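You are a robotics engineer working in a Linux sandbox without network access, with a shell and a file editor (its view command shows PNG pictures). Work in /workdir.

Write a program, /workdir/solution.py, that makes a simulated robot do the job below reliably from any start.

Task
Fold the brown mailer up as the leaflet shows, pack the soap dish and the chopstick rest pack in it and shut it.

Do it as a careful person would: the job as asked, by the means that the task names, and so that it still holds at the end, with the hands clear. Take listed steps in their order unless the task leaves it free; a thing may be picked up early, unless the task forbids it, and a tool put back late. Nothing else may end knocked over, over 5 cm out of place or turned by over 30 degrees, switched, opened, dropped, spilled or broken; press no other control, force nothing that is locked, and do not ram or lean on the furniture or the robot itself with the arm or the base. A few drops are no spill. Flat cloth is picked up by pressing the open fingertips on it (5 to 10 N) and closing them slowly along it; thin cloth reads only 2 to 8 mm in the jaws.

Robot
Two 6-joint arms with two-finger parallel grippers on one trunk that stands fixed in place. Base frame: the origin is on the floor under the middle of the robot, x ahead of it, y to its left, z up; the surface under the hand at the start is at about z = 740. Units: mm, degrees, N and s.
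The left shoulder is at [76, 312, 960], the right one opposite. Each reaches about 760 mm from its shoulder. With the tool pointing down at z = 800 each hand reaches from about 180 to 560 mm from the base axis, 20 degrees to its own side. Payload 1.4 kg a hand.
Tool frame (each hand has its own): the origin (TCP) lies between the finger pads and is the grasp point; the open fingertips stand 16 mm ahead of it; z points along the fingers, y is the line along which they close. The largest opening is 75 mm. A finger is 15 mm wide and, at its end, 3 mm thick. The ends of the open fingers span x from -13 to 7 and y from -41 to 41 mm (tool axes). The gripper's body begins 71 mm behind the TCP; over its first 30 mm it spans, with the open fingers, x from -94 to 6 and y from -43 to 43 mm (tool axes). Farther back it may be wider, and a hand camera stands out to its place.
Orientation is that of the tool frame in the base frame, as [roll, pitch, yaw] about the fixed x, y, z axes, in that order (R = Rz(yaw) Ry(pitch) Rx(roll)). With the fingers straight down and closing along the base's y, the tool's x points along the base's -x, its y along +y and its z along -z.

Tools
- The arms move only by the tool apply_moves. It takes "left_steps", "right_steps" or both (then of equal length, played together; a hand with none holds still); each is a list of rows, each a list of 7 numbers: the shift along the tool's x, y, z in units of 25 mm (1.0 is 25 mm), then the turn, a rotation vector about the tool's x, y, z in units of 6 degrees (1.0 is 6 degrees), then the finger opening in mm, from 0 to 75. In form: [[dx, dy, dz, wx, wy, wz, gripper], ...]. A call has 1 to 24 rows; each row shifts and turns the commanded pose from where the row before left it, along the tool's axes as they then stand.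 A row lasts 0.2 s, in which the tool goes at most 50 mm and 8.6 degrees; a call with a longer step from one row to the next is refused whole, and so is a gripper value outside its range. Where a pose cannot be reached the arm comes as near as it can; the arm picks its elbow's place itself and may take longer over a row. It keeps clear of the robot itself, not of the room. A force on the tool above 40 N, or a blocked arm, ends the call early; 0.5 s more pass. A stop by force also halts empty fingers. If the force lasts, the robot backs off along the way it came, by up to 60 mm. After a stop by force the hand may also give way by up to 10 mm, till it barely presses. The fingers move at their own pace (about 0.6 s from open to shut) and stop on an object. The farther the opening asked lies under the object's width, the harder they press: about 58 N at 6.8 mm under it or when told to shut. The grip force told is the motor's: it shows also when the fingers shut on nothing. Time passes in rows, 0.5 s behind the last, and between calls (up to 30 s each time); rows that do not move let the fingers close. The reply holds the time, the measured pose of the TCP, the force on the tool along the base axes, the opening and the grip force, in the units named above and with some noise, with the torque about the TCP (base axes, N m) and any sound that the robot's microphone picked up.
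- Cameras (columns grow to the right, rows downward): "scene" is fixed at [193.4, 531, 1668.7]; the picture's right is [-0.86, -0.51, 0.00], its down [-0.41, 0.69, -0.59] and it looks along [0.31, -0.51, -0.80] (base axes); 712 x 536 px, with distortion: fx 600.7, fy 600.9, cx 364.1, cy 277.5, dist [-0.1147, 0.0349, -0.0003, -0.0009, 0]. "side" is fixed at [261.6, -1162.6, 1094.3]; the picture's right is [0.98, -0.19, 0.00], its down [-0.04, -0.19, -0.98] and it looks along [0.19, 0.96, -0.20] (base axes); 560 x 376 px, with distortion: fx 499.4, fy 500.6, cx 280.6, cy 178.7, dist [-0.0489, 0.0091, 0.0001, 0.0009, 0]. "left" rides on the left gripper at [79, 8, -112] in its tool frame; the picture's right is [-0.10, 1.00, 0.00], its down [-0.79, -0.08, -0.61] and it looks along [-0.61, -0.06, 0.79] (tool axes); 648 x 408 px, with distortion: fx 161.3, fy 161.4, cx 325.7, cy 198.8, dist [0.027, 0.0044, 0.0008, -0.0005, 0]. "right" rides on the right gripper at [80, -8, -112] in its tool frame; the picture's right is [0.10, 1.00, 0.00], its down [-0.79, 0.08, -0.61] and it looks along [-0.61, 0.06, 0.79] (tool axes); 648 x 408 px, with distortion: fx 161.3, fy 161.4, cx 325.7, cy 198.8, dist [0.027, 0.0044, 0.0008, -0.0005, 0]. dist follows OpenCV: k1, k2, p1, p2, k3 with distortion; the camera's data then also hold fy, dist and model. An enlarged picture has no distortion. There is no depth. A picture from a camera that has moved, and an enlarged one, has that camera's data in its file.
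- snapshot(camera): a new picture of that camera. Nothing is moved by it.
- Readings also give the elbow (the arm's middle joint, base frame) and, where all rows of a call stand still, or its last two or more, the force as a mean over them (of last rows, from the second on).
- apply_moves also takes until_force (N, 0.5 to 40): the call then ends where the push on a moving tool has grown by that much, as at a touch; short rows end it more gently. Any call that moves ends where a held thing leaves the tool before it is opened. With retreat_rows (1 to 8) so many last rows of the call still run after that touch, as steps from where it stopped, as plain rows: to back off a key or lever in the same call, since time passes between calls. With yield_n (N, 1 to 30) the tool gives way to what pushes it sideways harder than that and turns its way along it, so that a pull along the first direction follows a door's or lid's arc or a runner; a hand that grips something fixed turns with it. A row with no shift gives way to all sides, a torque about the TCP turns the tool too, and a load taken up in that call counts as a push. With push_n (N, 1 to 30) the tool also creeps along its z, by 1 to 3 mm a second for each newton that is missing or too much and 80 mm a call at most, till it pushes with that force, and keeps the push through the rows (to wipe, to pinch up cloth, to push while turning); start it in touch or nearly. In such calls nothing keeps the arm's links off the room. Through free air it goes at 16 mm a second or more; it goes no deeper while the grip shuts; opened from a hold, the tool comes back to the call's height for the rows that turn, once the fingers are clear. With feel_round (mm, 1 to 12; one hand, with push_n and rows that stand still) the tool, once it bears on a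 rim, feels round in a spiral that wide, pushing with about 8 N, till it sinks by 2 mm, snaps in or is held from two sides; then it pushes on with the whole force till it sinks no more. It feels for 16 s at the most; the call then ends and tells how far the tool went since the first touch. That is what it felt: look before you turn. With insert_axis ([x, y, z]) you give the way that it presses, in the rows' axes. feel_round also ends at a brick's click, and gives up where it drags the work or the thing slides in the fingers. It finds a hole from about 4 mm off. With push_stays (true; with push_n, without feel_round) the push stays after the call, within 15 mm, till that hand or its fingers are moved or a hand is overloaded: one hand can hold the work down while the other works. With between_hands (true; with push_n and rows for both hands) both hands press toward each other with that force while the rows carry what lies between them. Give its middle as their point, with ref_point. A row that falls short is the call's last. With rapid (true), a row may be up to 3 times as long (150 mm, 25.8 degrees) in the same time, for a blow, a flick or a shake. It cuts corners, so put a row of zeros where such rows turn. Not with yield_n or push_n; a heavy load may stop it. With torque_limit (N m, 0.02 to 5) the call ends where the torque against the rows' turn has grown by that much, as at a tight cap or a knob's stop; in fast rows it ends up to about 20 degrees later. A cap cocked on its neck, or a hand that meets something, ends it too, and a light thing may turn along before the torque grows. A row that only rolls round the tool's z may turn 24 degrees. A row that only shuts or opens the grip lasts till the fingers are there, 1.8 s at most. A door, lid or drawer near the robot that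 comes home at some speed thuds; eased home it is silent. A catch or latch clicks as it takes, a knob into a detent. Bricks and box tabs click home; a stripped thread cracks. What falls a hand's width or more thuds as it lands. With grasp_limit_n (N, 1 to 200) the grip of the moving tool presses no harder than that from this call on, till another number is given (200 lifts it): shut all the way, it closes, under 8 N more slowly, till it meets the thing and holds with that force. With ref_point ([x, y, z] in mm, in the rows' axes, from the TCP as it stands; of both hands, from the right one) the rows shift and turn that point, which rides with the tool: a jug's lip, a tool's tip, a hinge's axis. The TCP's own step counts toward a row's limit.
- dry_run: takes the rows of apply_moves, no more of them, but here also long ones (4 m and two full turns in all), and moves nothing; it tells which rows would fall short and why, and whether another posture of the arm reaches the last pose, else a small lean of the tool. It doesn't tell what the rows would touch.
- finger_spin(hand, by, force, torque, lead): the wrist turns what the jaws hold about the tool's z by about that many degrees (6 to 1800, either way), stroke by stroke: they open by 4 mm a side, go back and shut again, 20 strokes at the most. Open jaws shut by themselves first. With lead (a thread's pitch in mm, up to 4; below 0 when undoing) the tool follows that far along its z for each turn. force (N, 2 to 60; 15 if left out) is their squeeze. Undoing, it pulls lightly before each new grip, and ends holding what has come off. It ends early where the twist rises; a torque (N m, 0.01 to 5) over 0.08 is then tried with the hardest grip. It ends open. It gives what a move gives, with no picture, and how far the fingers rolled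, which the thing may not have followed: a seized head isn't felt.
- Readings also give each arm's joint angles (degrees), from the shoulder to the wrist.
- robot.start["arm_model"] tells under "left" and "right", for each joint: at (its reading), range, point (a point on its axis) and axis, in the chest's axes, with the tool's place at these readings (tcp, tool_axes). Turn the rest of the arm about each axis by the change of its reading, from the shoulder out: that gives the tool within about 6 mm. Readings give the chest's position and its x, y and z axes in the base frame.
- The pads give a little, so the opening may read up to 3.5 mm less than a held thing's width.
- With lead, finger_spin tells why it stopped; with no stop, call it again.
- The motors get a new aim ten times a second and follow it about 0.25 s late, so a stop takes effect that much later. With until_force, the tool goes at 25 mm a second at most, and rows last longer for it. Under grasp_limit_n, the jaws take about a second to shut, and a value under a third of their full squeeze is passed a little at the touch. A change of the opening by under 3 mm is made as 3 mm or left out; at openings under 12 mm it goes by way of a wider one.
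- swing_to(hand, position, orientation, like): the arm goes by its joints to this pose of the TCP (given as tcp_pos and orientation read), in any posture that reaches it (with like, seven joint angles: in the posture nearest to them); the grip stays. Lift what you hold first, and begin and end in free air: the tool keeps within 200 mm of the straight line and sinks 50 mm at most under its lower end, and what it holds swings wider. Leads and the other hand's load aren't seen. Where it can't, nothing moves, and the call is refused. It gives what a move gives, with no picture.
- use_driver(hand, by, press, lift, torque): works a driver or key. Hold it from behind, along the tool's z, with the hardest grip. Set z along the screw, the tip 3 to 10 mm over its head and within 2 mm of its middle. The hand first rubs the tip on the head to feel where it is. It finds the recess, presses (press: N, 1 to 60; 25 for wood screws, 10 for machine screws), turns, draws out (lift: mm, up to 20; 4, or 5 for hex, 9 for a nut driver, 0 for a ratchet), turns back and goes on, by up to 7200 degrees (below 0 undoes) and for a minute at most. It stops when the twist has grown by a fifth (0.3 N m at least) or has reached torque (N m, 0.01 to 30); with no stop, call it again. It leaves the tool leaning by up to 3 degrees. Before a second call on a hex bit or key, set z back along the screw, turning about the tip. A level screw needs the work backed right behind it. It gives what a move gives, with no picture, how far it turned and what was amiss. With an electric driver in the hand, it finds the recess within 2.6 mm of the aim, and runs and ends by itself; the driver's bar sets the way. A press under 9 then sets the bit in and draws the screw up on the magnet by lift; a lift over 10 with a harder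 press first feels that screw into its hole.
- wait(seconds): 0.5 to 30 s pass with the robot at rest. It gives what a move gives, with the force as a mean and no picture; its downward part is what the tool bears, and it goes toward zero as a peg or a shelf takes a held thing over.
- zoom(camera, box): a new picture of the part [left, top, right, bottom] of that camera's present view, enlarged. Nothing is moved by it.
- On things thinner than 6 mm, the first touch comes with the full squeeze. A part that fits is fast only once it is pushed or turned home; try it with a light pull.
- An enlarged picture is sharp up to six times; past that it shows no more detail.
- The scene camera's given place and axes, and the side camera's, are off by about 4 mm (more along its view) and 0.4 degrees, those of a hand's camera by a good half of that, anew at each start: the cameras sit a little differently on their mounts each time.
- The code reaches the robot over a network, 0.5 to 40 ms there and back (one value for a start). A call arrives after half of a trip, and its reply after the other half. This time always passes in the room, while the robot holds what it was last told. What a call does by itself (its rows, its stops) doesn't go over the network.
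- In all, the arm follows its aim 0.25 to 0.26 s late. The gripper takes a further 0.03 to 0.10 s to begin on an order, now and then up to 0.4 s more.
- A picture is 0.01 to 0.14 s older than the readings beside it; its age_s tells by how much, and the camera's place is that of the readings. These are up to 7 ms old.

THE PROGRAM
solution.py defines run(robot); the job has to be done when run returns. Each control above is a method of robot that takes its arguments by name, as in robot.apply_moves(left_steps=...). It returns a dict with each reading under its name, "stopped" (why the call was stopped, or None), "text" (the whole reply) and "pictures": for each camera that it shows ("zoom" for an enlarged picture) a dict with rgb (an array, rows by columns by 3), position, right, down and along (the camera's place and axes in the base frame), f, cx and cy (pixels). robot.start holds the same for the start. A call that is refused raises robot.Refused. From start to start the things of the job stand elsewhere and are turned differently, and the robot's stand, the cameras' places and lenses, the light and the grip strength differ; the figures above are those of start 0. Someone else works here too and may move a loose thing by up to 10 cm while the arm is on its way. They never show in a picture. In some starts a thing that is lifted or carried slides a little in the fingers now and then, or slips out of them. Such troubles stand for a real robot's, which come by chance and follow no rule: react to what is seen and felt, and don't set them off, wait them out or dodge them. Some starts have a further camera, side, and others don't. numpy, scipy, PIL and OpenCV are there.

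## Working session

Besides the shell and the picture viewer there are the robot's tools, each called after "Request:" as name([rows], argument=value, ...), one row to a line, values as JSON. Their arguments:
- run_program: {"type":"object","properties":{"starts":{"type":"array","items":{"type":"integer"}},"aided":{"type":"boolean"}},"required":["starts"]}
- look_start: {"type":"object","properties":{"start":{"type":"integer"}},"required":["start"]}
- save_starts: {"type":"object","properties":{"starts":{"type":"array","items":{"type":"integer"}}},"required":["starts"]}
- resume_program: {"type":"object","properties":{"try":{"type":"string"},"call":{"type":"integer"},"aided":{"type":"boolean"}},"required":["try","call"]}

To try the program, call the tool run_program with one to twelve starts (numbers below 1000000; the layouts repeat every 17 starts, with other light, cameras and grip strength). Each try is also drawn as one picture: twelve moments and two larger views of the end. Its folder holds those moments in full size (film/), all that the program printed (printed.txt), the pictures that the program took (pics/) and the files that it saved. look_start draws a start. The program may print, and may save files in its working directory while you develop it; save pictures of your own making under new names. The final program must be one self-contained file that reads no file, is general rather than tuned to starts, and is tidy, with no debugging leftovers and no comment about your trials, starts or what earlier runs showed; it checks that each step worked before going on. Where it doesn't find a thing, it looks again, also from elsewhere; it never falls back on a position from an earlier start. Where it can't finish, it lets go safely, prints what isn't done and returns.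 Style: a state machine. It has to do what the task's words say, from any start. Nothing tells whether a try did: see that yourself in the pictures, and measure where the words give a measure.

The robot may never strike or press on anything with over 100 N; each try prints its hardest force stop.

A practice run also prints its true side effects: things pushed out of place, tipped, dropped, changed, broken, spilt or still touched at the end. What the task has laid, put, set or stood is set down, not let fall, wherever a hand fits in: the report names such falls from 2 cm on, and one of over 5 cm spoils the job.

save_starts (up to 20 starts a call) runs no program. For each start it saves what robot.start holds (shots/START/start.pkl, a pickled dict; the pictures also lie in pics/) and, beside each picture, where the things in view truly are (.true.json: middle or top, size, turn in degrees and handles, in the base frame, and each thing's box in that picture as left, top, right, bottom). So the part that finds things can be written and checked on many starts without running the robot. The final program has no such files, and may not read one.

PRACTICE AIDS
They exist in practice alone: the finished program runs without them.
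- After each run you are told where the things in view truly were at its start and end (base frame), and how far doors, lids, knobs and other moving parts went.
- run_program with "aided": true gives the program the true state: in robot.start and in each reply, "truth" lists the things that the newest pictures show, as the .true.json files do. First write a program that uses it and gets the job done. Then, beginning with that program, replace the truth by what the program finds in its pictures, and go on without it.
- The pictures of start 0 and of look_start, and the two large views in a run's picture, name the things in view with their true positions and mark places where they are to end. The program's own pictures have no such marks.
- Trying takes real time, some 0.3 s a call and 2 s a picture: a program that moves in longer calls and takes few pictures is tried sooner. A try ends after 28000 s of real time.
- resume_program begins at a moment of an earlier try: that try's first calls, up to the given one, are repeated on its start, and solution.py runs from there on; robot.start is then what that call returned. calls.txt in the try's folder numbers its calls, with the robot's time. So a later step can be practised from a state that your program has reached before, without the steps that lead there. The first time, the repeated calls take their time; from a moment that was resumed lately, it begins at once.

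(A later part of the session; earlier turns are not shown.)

```bash
cd /workdir && wc -l src/*.py exp/*.py && cat src/job.py
```

```text
   136 src/base.py
   125 src/find.py
   320 src/fit.py
   261 src/job.py
   100 src/model.py
   260 src/rig.py
   251 src/rig_old.py
   268 src/work.py
     3 exp/all.py
   111 exp/common.py
   101 exp/dev.py
    33 exp/dev0.py
     2 exp/dr.py
    32 exp/e1.py
    11 exp/e10.py
    15 exp/e11.py
    20 exp/e12.py
    17 exp/e13.py
    33 exp/e2.py
    16 exp/e3.py
    26 exp/e4.py
    30 exp/e5.py
    19 exp/e6.py
    18 exp/e7.py
    25 exp/e8.py
    23 exp/e9.py
    20 exp/x1.py
     4 exp/x2.py
    34 exp/x3.py
    11 exp/x4.py
  2325 total


class Job(Worker):
    """The states of the job. Each does a step, checks it and names the state that follows."""

    locked = ""

    def survey(self):
        """Find the blank and the table's margins, and calibrate the arms and cameras on the blank."""
        self.park(*self.arms)
        views = [self.rig.view(camera) for camera in ("scene", *HANDS)]
        blank = find_blank(views)
        for view in views:
            learn_card(view, blank)
        blank = fit_mailer(views, blank, FLAT, {}, (24, 18, 14, 10, 7, 5, 4, 3, 3))
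        middle, sightings = apply(blank.pose @ CENTRE, np.zeros(3)), []
        for dx, dy, z, lean, roll, sway in ((0, 170, 110, 0, 0, 0), (-60, 110, 50, 25, -45, 10), (0, 140, 60, 15, 60, 0),
                                            (30, 150, 40, 20, 10, 40), (-40, 130, 60, 10, 100, 0), (0, 260, 100, 10, 20, 0)):
            centre = vec(np.clip(middle[0], 350, 440) + dx, np.clip(middle[1], -50, 50), TABLE + z)
            self.rig.move({arm: [Aim(frame(attitude(arm.side * 25, lean, arm.side * roll, arm.side * sway),
                                           centre - arm.side * dy * Y), 0)] for arm in self.arms}, FULL)
            sightings += [(self.rig.view(arm.hand), arm.q) for arm in self.arms]
        sightings += [(self.rig.view(name, np.vstack(blank.hulls())), None) for name in self.rig.fixed]
        good = []
        for view, q in sightings:
            learn_card(view, blank)
            if fit_mailer([view], blank, [1e-3] * 6, {}, (24, 24, 18, 14, 10, 10, 7, 5, 4, 3, 3)).quality > 0.65:
                good.append((view, q))
        names = [view.name for view, _ in good]
        if min(names.count(hand) for hand in HANDS) < 4 or "scene" not in names:
            raise Trouble("the blank is not to be seen well")
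        self.mailer = Mailer(self.rig.calibrate(good, blank.pose))
        self.edge, self.far = find_margins(self.rig.view("scene"), self.mailer)
        return "clear_table"

    def clear_table(self):
        """Put the items aside, out of the blank's way."""
        for name in ITEMS:
            place = self.locate(name)[:3, 3]
            if abs(place[1]) < 430 or place[0] > 480:
                spot = (max(self.edge + 80, 380), math.copysign(465, place[1]), TABLE)
                self.transfer(name, [frame(rot(Z, yaw), spot) for yaw in (0, 180, 30, -30, 150, -150, 60, -60, 120, -120, 90, -90)], 45)
                return "clear_table"
        return "place_blank"

    def place_blank(self):
        """Drag the blank until it lies crosswise, with its lid to one side."""
        side = 1 if abs(self.mailer.yaw) > 90 else -1
        self.lid_arm, self.front_arm = (self.right, self.left)[::side]
        goal = frame(rot(Z, 90 + 90 * side), (np.clip(self.far - 285, 365, 400), 40 * side, TABLE))
        miss = inv(goal) @ self.mailer.pose
        if np.linalg.norm(miss[:2, 3]) < 18 and abs(yaw_of(miss)) < 6:
            return "lift_edges"
        self.slide(goal)
        return "place_blank"

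    def lift_edges(self):
        """Bend the tuck flap and the front wall up far enough for a finger to get under them."""
        if self.mailer.angles["tuck"] < 22:
            self.park(self.front_arm)
            self.lever(self.lid_arm, "tuck", 54.2, 0, 50)
        elif self.mailer.angles["front"] < 11:
            self.park(self.lid_arm)
            self.lever(self.front_arm, "front", 60, -30 * np.sign(self.mailer.pose[0, 0]), 48)
        else:
            return "raise_walls"
        return "lift_edges"

    def raise_walls(self):
        """Press the front wall flat, hold the blank down by it and press the back wall flat too, so that both stay upright."""
        def lift(crease, lean, way):
            def aim(angle, radius, moment):
                R = crease.hand(np.interp(angle, (90, 145), (-58, -35)), lean, way)
                return Aim(frame(R, crease.at(angle, radius, 3 * (angle > 60))), 0, moment / radius * crease.ray(angle + 90), pace=15)

            tuck = self.mailer.angles["tuck"]
            under = 176 + max(54 * cos(tuck) - (54 * sin(tuck) - 8.5) / 1.28, 10)
            first = aim(1.3, under + 25, 0)
            return [Aim(shifted(first.pose, 30 * Z), 0), first, aim(1.3, under, 0), aim(8, under - 8, 100),
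                    *(aim(a, min(under - 14, 196), 250) for a in range(16, 61, 11)),
                    *(aim(a, r, 280) for a, r in ((66, 170), (70, 130), (75, 90), (82, 60))),
                    *(aim(a, 46, np.interp(a, (90, 135, 160), (250, 380, 1000))) for a in range(90, 171, 8))]

        def plan():
            return {back: self.pin(back, "back", 48, -along, -40, 22),
                    front: self.scoop(front, "front", along, self.mailer.point("front", along, -117.5), 138, 420)}

        def lean_on(arm, angle, force, tilt):
            crease = creases[arm]
            return Aim(frame(rot(crease.axis, tilt) @ axes[arm], crease.at(angle, 46, 4) + 2.5 * crease.out), 0,
                       -force * (Z + 0.18 * crease.out), pace=8)

        front, back, along = self.front_arm, self.lid_arm, -33 * np.sign(self.mailer.pose[0, 0])
        paths = self.approach(plan)
        creases = {front: Crease(self.mailer, "front", along), back: Crease(self.mailer, "back", -along)}
        lifting = self.easiest(back, lift, creases[back])
        axes = {front: paths[front][-6].pose[:3, :3], back: lifting[-1].pose[:3, :3]}
        self.rig.move({back: paths[back], front: paths[front][:2]})
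        self.rig.settle(front)
        self.rig.move({front: paths[front][2:-5] + [lean_on(front, 140, 16, -20)]})
        self.rig.move({back: paths[back][1::-1]})
        self.rig.move({back: back.route(lifting[0].pose, 0, 60) + lifting[1:2]})
        self.rig.move({front: [lean_on(front, 155, 20, -20), lean_on(front, 170, 22, -20)]})
        self.rig.settle(back)
        self.rig.move({back: lifting[2:]})
        self.rig.robot.wait(seconds=10)
        self.rig.move({back: [lean_on(back, 160, 19, -20)]})
        self.rig.move({front: [lean_on(front, 160, 14, 10)] * 10})
        self.rig.move({front: [lean_on(front, 160, 14, -20)]})
        for arm in (back, front):
            away = frame(rot(creases[arm].axis, -20) @ axes[arm], creases[arm].at(30, 110))
            self.rig.move({arm: [*(lean_on(arm, a, (a - 90) / 8, -20) for a in (150, 130, 110, 90)), Aim(away, pace=15)]})
        ears = [name for name in CREASES if "ear" in name]
        self.look(dict(front=90, back=90, lid=-25, **dict.fromkeys(ears, -25)),
                  front=10, back=10, lid=10, tuck=8, **dict.fromkeys(ears, 12))
        return "turn_box"

    def turn_box(self):
        """Turn the mailer's front to the robot, so that each hand has one side of it."""
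        self.carry(frame(rot(Z, -90), (415, 0, TABLE)))
        return "lift_side"

    @property
    def side(self):
        """The side of the mailer that is folded next: its tag, the hand on that side and the other hand."""
        return ("L", self.left, self.right) if self.locked else ("R", self.right, self.left)

    def side_edge(self, tag):
        return self.mailer.point("inner" + tag, 223.3 if tag == "R" else -223.3, 0)

    def pin_beside(self, holder, tag):
        return self.pin(holder, "outer" + tag, 128, -4, 22, 11, (20,))

    def lift_side(self):
        """Lever the edge of the side wall off the table."""
        tag, arm, other = self.side
        if self.side_edge(tag)[2] > TABLE + 9:
            return "fold_ears"
        self.park(other)
        self.lever(arm, "inner" + tag, 65, -2, 42, (26,))
        return "lift_side"

    def fold_ears(self):
        """Push each ear in until it nearly touches its wall, so that it stays square."""
        def sweep(side, _, way):
            def aim(angle, load):
                R = side.hand(-60, np.interp(angle, (30, 110), (2, 8) if wall == "front" else (12, 30)), way)
                point = ear.at(max(angle, 0), 41, np.interp(angle, (0, 60), (14, 5))) + 53 * (ear.ray(min(angle, 0)) - ear.out)
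                return Aim(frame(R, point), 0, 2 * load * ear.ray(angle + 90), pace=12)

            ear, rest = Crease(self.mailer, name, 76 if wall == "back" else -76), self.mailer.angles[name]
            first, last = aim(rest - 20, 0), aim(65, 0)
            return [Aim(shifted(first.pose, 45 * side.out + 25 * Z), 0), first, *(aim(a, 1) for a in np.linspace(rest + 10, 165, 12)),
                    *[aim(165, 1)] * 20, aim(130, 0.5), aim(95, 0), last, Aim(shifted(last.pose, 60 * side.out + 25 * Z))]

        tag, pusher, holder = self.side
        for wall in ("back", "front"):
            name = f"{wall}_ear{tag}"
            if self.mailer.angles[name] < 80:
                self.hold_and_push(holder, pusher, lambda: (
                    self.pin_beside(holder, tag), self.easiest(pusher, sweep, Crease(self.mailer, "outer" + tag), (0,))))
                self.look({name: 93, wall: 83}, **{name: 20, wall: 5})
                return "fold_ears"
        return "square_walls"

    def square_walls(self):
        """Push the front and back walls upright again, so that their ears lie low enough for the side walls."""
        def push(side, lean, way):
            crease = Crease(self.mailer, wall, 83 if tag == "R" else -83)
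            first, last = (frame(side.hand(-66, lean, way), crease.at(a, 33, 7)) for a in (self.mailer.angles[wall] - 28, 94))
            clear = Aim(shifted(first, 65 * side.out + 20 * Z), 0)
            return [clear, Aim(first), *[Aim(last, force=-4 * crease.out, pace=8)] * 6, Aim(first), clear]

        tag, pusher, holder = self.side
        for wall in ("front", "back"):
            if self.mailer.angles[wall] < 86.5:
                self.hold_and_push(holder, pusher, lambda: (
                    self.pin_beside(holder, tag), self.easiest(pusher, push, Crease(self.mailer, "outer" + tag), (12,))))
                self.look({wall: 89}, **{wall: 4})
                return "square_walls"
        return "raise_side"

    def look_at_side(self, *outcomes):
        """Look at the side wall; each outcome tells the angles that its foot and its knee may have."""
        tag = self.side[0]
        self.look(*({"outer" + tag: outer, "inner" + tag: knee / 2} for outer, knee in outcomes), front=4, back=4,
                  **{"outer" + tag: 7, "inner" + tag: 7, "front_ear" + tag: 5, "back_ear" + tag: 5})

    def raise_side(self):
        """Fold the side wall up against the ears, and bend its knee."""
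        tag, pusher, holder = self.side
        outer, knee = self.mailer.angles["outer" + tag], self.mailer.knee(tag)
        if outer < 25:
            self.hold_and_push(holder, pusher, lambda: (
                self.pin_beside(holder, tag), self.scoop(pusher, "outer" + tag, -4, self.side_edge(tag), 100, 400, (15,))))
            self.look_at_side((42, knee), (outer, knee))
        elif knee < 45:
            self.hold_and_push(holder, pusher, lambda: (self.pin_beside(holder, tag), self.roll(pusher, tag, False)))
            self.look_at_side((48, 62), (outer, knee))
        else:
            return "roll_side"
        return "raise_side"

    def roll(self, arm, tag, home):
        """A path on which one finger bends a side wall's knee; to roll it home, the jaws then go down over the wall."""
        def path(crease, lean, way):
            def aim(outer, knee, radius, force, behind=0.0):
                angle = outer + knee
                point = (crease.at(outer, 60) + 6.7 * crease.ray(outer + min(0.65 * knee, 90)) + radius * crease.ray(angle)
                         - (behind + np.interp(angle, (150, 190), (4.5, 1.5))) * crease.ray(angle + 90))
                R = crease.hand(np.interp(angle, (100, 190), (-25, 0) if home else (-55, -25)), lean, way)
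                return Aim(pad_at(R, point, 38 * home, crease.out), 38 * home, -force * Z - min(force, 1) * crease.out, pace=7)

            outer, knee = self.mailer.angles["outer" + tag], self.mailer.knee(tag)
            radius = 8 if home else 20
            first = aim(outer, knee, radius, 0, 18)
            aims = [Aim(shifted(first.pose, 30 * crease.out), first.grip), first,
                    *(aim(a, knee, radius, 1) for a in np.linspace(outer, 90, 6))]
            if home:
                return [*aims, *[aim(90, max(knee, 110), 8, 16)] * 5, aim(90, 140, 14, 10), aim(90, 148, 30, 5),
                        *[aim(90, 152, 59, 2)] * 3]
            return [*aims, *(aim(92, k, 20, k / 20) for k in np.linspace(knee, 115, 24)), aim(90, 85, 20, 2),
                    aim(65, 70, 20, 0), aim(40, 55, 20, 0, 20)]

        return self.easiest(arm, path, Crease(self.mailer, "outer" + tag, -4), (22,))

    def roll_side(self):
        """Roll the inner wall over the ears, and squeeze its foot until the tabs stand over the slots."""
        def squeeze():
            wide = pusher.aim
            shut = shifted(wide.pose, (wide.grip - 12) / 2 * Crease(self.mailer, "outer" + tag).out)
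            peek(self,'wide',[pusher],None,150,['scene',pusher.hand])
            for _ in range(4):
                self.rig.move({pusher: [Aim(shut, 0)] * 6})
                peek(self,'sq',[pusher],None,150,['scene',pusher.hand])
                if pusher.width < 10:
                    break
                self.rig.move({pusher: [Aim(shut, pusher.width + 4)] * 2})
            self.trial(pusher,shut)
            self.rig.move({pusher: [*[Aim(shut, 26)] * 4, Aim(shifted(shut, -85 * shut[:3, 2]), pace=15)]})

        tag, pusher, holder = self.side
        self.hold_and_push(holder, pusher, lambda: (self.pin_beside(holder, tag), self.roll(pusher, tag, True)), squeeze)
        self.look_at_side((90, 180), (50, 102))
        return "seat_side" if self.mailer.knee(tag) > 160 else "square_walls"

    def seat_side(self):
        """Press on top of the double wall until its tabs click home."""
        def press(crease, lean, way):
            top = frame(crease.hand(0, lean, way), crease.at(90, 64, -4.5))
            return [Aim(shifted(top, 25 * Z), 0), Aim(shifted(top, 6 * Z)), *[Aim(top, force=-22 * Z, pace=4)] * 6, Aim(shifted(top, 30 * Z))]

        tag, arm, other = self.side
        self.park(other)
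        aims = self.approach(lambda: {arm: self.easiest(arm, press, Crease(self.mailer, "outer" + tag, -4), (10,))})[arm]
        self.rig.move({arm: aims[:2]})
        self.rig.settle(arm)
        self.rig.move({arm: aims[2:]})
        self.look()
        self.locked += tag
        return "lift_side" if len(self.locked) < 2 else None
```

```bash
cd /workdir && cat src/work.py
```

```text
FULL = 200.0                      # the grip limit that means none
CENTRE = frame(None, (0, 60, 0))  # the middle of the flat blank
DEPTH = ndimage.distance_transform_edt(RASTER > 0) / 2


class Crease:
    """A place on a crease, with the directions in which its panel lies flat (out) and rises (up)."""

    def __init__(self, mailer, name, along=0.0):
        parent, point, axis, _ = PANELS[name]
        T = mailer.frames()[NAMES.index(parent)]
        self.point = apply(T, vec(*point, CARD / 2 + 0.5) + along * np.abs(axis))
        self.axis, self.up = T[:3, :3] @ axis, T[:3, 2]
        self.out = np.cross(self.up, self.axis)

    def ray(self, angle):
        return cos(angle) * self.out + sin(angle) * self.up

    def at(self, angle, radius, behind=0.0):
        """A point of the panel at this fold, or behind its outer face."""
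        return self.point + radius * self.ray(angle) - behind * self.ray(angle + 90)

    def hand(self, tilt, lean, way):
        """Tool axes with the jaws across the crease, tilted toward the parent panel and leaning along the crease."""
        ahead = way * self.axis
        level = np.column_stack([ahead, np.cross(self.up, ahead), self.up])
        return rot(self.axis, tilt) @ level @ attitude(0, lean)


class Worker:
    """The skills that the job is made of."""

    def __init__(self, robot):
        self.rig = Rig(robot)
        self.left, self.right = self.arms = [self.rig.arms[hand] for hand in HANDS]
        self.mailer = None
        self.edge = self.far = None

    def look(self, *outcomes, **unsure):
        """Bring the mailer's model up to date; tells how far its corners have moved.

        Each outcome names the angles that some creases may have now; the one that fits the pictures best is kept.
        """
        before = self.mailer
        for attempt in range(3):
            guesses = [before.copy(**angles) for angles in outcomes or [{}]]
            if attempt:
                guesses = [relocate(self.rig.view("scene"), guess) for guess in guesses]
            if attempt == 2:
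                unsure = {**dict.fromkeys(FOLDS, 20), **unsure}
            corners = np.vstack([hull for guess in guesses for hull in guess.hulls()])
            views = [self.rig.view(name, corners) for name in self.rig.fixed] + [self.rig.view(hand) for hand in HANDS]
            found = max((track(copy.deepcopy(views), guess, unsure) for guess in guesses), key=lambda fit: fit.quality)
            if found.quality > 0.5:
                self.mailer = found
                return np.linalg.norm(found.hulls()[0] - before.hulls()[0], axis=1).max()
        raise Trouble("the mailer is not to be seen as expected")

    def park(self, *arms):
        places = {arm: frame(attitude(arm.side * 35, 15), (300, -arm.side * 400, TABLE + 190)) for arm in arms}
        away = {arm: arm.route(place, None, 110) for arm, place in places.items()
                if not np.allclose(place, arm.aim.pose, atol=0.1)}
        if away:
            self.rig.move(away)

    def approach(self, plan, height=90):
        """Bring the hands to the start of a plan, and plan anew while the mailer is found moved."""
        for _ in range(4):
            paths = plan()
            self.rig.move({arm: arm.route(path[0].pose, path[0].grip, height) for arm, path in paths.items()}, FULL)
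            if self.look() < 10:
                return plan()
        raise Trouble("the mailer does not stay in place")

    def easiest(self, arm, path, crease, leans=(0, 10, 20)):
        """The path at a crease with the first lean that leaves the joints enough room, or else the most."""
        return max((path(crease, lean, way) for lean in leans for way in (1, -1)),
                   key=lambda aims: min(arm.room([aim.pose for aim in aims]), 12))

    def locate(self, name):
        """The pose of an item on the table, if need be after looking from other places."""
        for x, y in ((0, 0), (430, 330), (300, 520), (380, 130)):
            if x:
                self.rig.move({arm: arm.route(frame(attitude(0, 20), (x, -arm.side * y, TABLE + 260)), 0, 260)
                               for arm in self.arms})
            pose = find_item([self.rig.view(camera) for camera in ("scene", *HANDS)], name, self.mailer, self.edge)
            if pose is not None:
                return pose
        raise Trouble(f"the {name} is not to be seen")

    def transfer(self, name, goals, height):
        """Set an item down at one of these poses."""
        def plan(item):
            options = []
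            for arm in self.arms:
                heading = arm.bearing(item[:3, 3])[0]
                for goal, way, lean in itertools.product(goals, (0, 180), range(0, 31, 5)):
                    R = rot(rot(Z, heading) @ Y, -lean) @ attitude(yaw_of(item) + way)
                    take = frame(R, item[:3, 3] + Z * (4 + 30 * abs(R[2, 1])))
                    put = goal @ inv(item) @ take
                    room = arm.room([take, put, shifted(take, Z * height), shifted(put, Z * height)])
                    cost = lean + 120 * abs(R[2, 1]) + arm.bearing(item[:3, 3])[1] / 20 + goals_cost(goal)
                    options.append((20 * min(room, 8) + 0.05 * room - cost, arm, take, put))
            return max(options, key=lambda option: option[0])[1:]

        def goals_cost(goal):
            return 0.1 * [g is goal for g in goals].index(True)

        item = self.locate(name)
        for _ in range(4):
            arm, take, put = plan(item)
            self.park(*(other for other in self.arms if other is not arm))
            self.rig.move({arm: arm.route(shifted(take, Z * 50), 75, height)}, FULL)
            before, item = item, self.locate(name)
            if np.linalg.norm(plan(item)[1] - take) < 12:
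                break
        arm, take, put = plan(item)
        self.rig.move({arm: arm.route(shifted(take, Z * 22), 75, 40)})
        self.rig.settle(arm)
        self.rig.move({arm: [Aim(take, 75, pace=8)]})
        self.rig.move({arm: [Aim(take, 0)] * 6}, 10)
        self.rig.move({arm: [Aim(shifted(take, Z * 15), pace=8)] + arm.route(shifted(put, Z * height), None, height)})
        if abs(arm.width - ITEMS[name][0][1]) > 8:
            raise Trouble(f"the {name} is not in the hand")
        self.rig.settle(arm)
        self.rig.move({arm: [Aim(shifted(put, Z * 12), pace=20), Aim(put, force=-1.5 * Z, pace=4)]})
        self.rig.move({arm: [Aim(put, arm.width + 12)] * 3 + [Aim(shifted(put, Z * height), pace=20)]})

    def slide(self, goal):
        """One stroke that drags the flat blank toward a pose, under a fingertip of each hand."""
        def plan():
            start = self.mailer.pose @ CENTRE
            shift = 1.3 * ((goal @ CENTRE)[:3, 3] - start[:3, 3]) * (1, 1, 0)
            shift *= min(1.0, 130 / np.linalg.norm(shift))
            outline = apply(inv(start), np.vstack(self.mailer.hulls()))
            for share in (1, 0.6, 0.3, 0):
                turn = share * np.clip(1.25 * wrap(yaw_of(goal) - self.mailer.yaw), -55, 55)
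                poses = [frame(rot(Z, s * turn) @ start[:3, :3], start[:3, 3] + s * shift) for s in np.linspace(0, 1, 13)]
                reach = [apply(T, outline)[:, 0].max() for T in poses]
                if max(reach) <= max(self.far - 15, reach[0]):
                    break
            paths = {}
            for arm in self.arms:
                toward = start[:3, :3].T @ rot(Z, -turn / 2) @ (-arm.side * Y)
                spots = [radius * toward + Z * (CARD + 1) for radius in range(160, 60, -5)]
                spot = next(p for p in spots if DEPTH[tuple(((apply(CENTRE, p)[:2] - RASTER_ORIGIN) * 2).astype(int)[::-1])] > 14)
                points = [apply(T, spot) for T in poses]
                heading, distance = max(map(arm.bearing, points), key=lambda bearing: bearing[1])
                R = attitude(heading, np.clip((distance - 440) / 4, 10, 35))
                pull = [3.5 * unit(b - a) - 5 * Z for a, b in zip(points, points[1:])]
                paths[arm] = [Aim(frame(R, points[0] + 40 * Z), 0), Aim(frame(R, points[0]), pace=10),
                              Aim(frame(R, points[0]), force=-5 * Z),
                              *(Aim(frame(R, p), force=f) for p, f in zip(points[1:], pull)),
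                              Aim(frame(R, points[-1])), Aim(frame(R, points[-1] + 70 * Z))]
            return paths

        self.rig.move(self.approach(plan, 60))
        self.mailer = find_blank([self.rig.view(camera) for camera in ("scene", *HANDS)])
        self.look()

    def lever(self, arm, name, length, along, tilt, leans=(0, 10, 20)):
        """Raise a panel a step: one finger pins its parent while the other lifts its edge as the hand tilts."""
        double = name.startswith("inner")
        rest = min(self.mailer.angles[name] * (1 + double), 48.0)
        pin, bite = 69 + 2 * double - length * cos(rest), length * sin(rest)
        press, squeeze, tilt = ((22, 12, 42) if double else (22, 20, 24)) if bite < 5 else (16, 13, tilt)
        moment = 190 if name in ("front", "tuck") else 110
        tilts = np.linspace(0, tilt, math.ceil(tilt / 5) + 1)[1:]
        lifts = np.minimum(1.0, (bite + pin * sin(tilts)) / length)
        widths = pin * cos(tilts) + length * np.sqrt(1 - lifts ** 2)
        shut = lifts[-1] > 0.7
        last = pin * cos(tilt) + 3 if shut else widths[-1]

        def path(crease, lean, way):
            foot = crease.point - pin * crease.out + (2 + 5 * sin(lean)) * Z

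            def aim(tilt, width, grip, force, moment=0.0, share=1.0):
                T = pad_at(crease.hand(tilt, lean, way), foot + 3 * Z * sin(max(tilt, 0)), width, crease.out)
                return Aim(T, grip, -force * Z, share * np.cross(foot - T[:3, 3], -force * Z) + moment * crease.axis, 4)

            down = aim(-2.2, 75, 75, 0)
            leave = frame(crease.hand(0, lean, way), crease.point + 10 * crease.out + 40 * Z)
            return [Aim(shifted(down.pose, Z * (bite + 25)), 75), Aim(shifted(down.pose, 5 * Z), pace=10),
                    down, aim(-2.2, 75, 75, press, 0, 0.7), *[aim(-2.2, 69 + 2 * double, 58, press, 0, 0.7)] * 5,
                    *(aim(t, w, max(w - 9, pin * cos(t) + 3), press, moment * min(t / 14, 1 + t / 100))
                      for t, w in zip(tilts, widths)),
                    *(aim(tilt, w, max(w - 9, last), press, 1.5 * moment) for w in np.linspace(widths[-1], last, 8 * shut)),
                    *[aim(tilt, last, last - 9 * (not shut), press, 1.3 * moment)] * 2,
                    *(aim(tilt, w, w, 0.7 * press) for w in np.linspace(last, 75, 5)[1:]),
                    aim(tilt, 75, 75, 0), Aim(leave), Aim(shifted(leave, 45 * Z))]

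        def plan():
            return {arm: self.easiest(arm, path, Crease(self.mailer, "top" + name[-1] if double else name, along), leans)}

        aims = self.approach(plan)[arm]
        self.rig.move({arm: aims[:2]})
        self.rig.settle(arm)
        reached = tilt + (90 if shut else math.degrees(math.asin(lifts[-1])))
        self.rig.move({arm: aims[2:]}, squeeze)
        self.look({name: 0.55 * (reached / (1 + double) - 11)}, **{name: (8 + 0.15 * reached) / (1 + double)})

    def pin(self, arm, name, behind, along, tilt, force, leans=(0, 10, 20)):
        """A path on which closed fingers press the floor down, this far behind one of its creases."""
        def path(crease, lean, way):
            height = 1 + 3 * sin(abs(tilt)) + 5 * sin(lean)
            spot = frame(crease.hand(tilt, lean, way), crease.point - behind * crease.out + height * Z)
            return [Aim(shifted(spot, 30 * Z), 0), Aim(spot, pace=10), Aim(spot, force=-force * Z)]

        return self.easiest(arm, path, Crease(self.mailer, name, along), leans)

    def scoop(self, arm, name, along, edge, angle, moment, leans=(0, 10, 20)):
        """A path on which one finger slips under a raised edge and folds the crease up to this angle."""
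        def path(crease, lean, way):
            def aim(a, inset, load, height=0.0):
                R = crease.hand(np.interp(a, (80, 145), (-58, -35)), lean, way)
                point = crease.at(a, length - inset, np.interp(a, (0, 15, 120), (0, 1.5, 2))) + height * Z
                force = load * moment * np.interp(a, (0, 20, 145), (0, 0.5, 1)) / (length - inset) * crease.ray(a + 90)
                return Aim(pad_at(R, point, 22, Z), 22, force, pace=10)

            reach, gap = (edge - crease.point) @ crease.out, edge[2] - TABLE
            length, rest = math.hypot(reach, gap), atan2(gap, reach)
            low = np.clip(gap / 2 - 2, 2, 4) + 5 * sin(lean)
            first, last = aim(0, -12, 0, low), aim(0.45 * angle - 10, -15, 0)
            return [Aim(shifted(first.pose, 30 * Z), 22), first, aim(0, length - reach + min(gap - 3, 12), 0, low),
                    *(aim(a, 14, 1) for a in np.linspace(rest + 700 / length, angle, 16)), *[aim(angle, 14, 1)] * 2,
                    *(aim(s * angle, 14, 2 * s - 1) for s in (0.85, 0.7, 0.5)), last, Aim(shifted(last.pose, 30 * (Z + crease.out)))]

        return self.easiest(arm, path, Crease(self.mailer, name, along), leans)

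    def hold_and_push(self, holder, pusher, plan, finish=None):
        """Play a plan in which one hand holds the mailer down while the other follows its path."""
        paths = self.approach(lambda: dict(zip((holder, pusher), plan())))
        self.rig.move({holder: paths[holder], pusher: paths[pusher][:2]})
        self.rig.settle(pusher)
        self.rig.move({pusher: paths[pusher][2:]})
        if finish:
            finish()
        self.rig.move({holder: paths[holder][1::-1]})

    def carry(self, goal):
        """Move the mailer over the table to a pose, held by its front wall."""
        def plan():
            crease, options = Crease(self.mailer, "front"), []
            angle = min(self.mailer.angles["front"] + 8, 90)
            before = [arm for arm in self.arms if apply(inv(self.mailer.pose) @ arm.kin.chest, arm.kin.base)[1] < -150]
            for arm, along, lean, way, share in itertools.product(before or self.arms, (30, -30), (0, 15), (1, -1), (1, 0.7, 0.4)):
                hold = frame(crease.hand(angle - 90, lean, way), crease.at(angle - 4, 38) + along * crease.axis)
                poses = [blend(self.mailer.pose, goal, s) @ inv(self.mailer.pose) @ hold for s in np.linspace(0, share, 7)]
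                poses = [shifted(hold, -50 * hold[:3, 2]), *poses, shifted(poses[-1], -50 * poses[-1][:3, 2])]
                room = arm.room(poses)
                options.append((10 * min(room, 8) + 30 * share + 0.1 * (room - lean), arm, poses))
            _, arm, poses = max(options, key=lambda option: option[0])
            self.park(*(other for other in self.arms if other is not arm))
            return {arm: [Aim(poses[0], 30), Aim(poses[1], pace=12), *[Aim(poses[1], 0)] * 4,
                          *(Aim(T, pace=15) for T in poses[2:-1]), *[Aim(poses[-2], 30)] * 3, Aim(poses[-1])]}

        for _ in range(4):
            miss = inv(goal) @ self.mailer.pose
            if np.linalg.norm(miss[:2, 3]) < 15 and abs(yaw_of(miss)) < 5:
                return
            paths = self.approach(plan, 110)
            (aims,) = paths.values()
            self.rig.move(paths)
            self.mailer.pose = aims[-2].pose @ inv(aims[1].pose) @ self.mailer.pose
            self.look(front=5)
        raise Trouble("the mailer could not be brought to its place")
```

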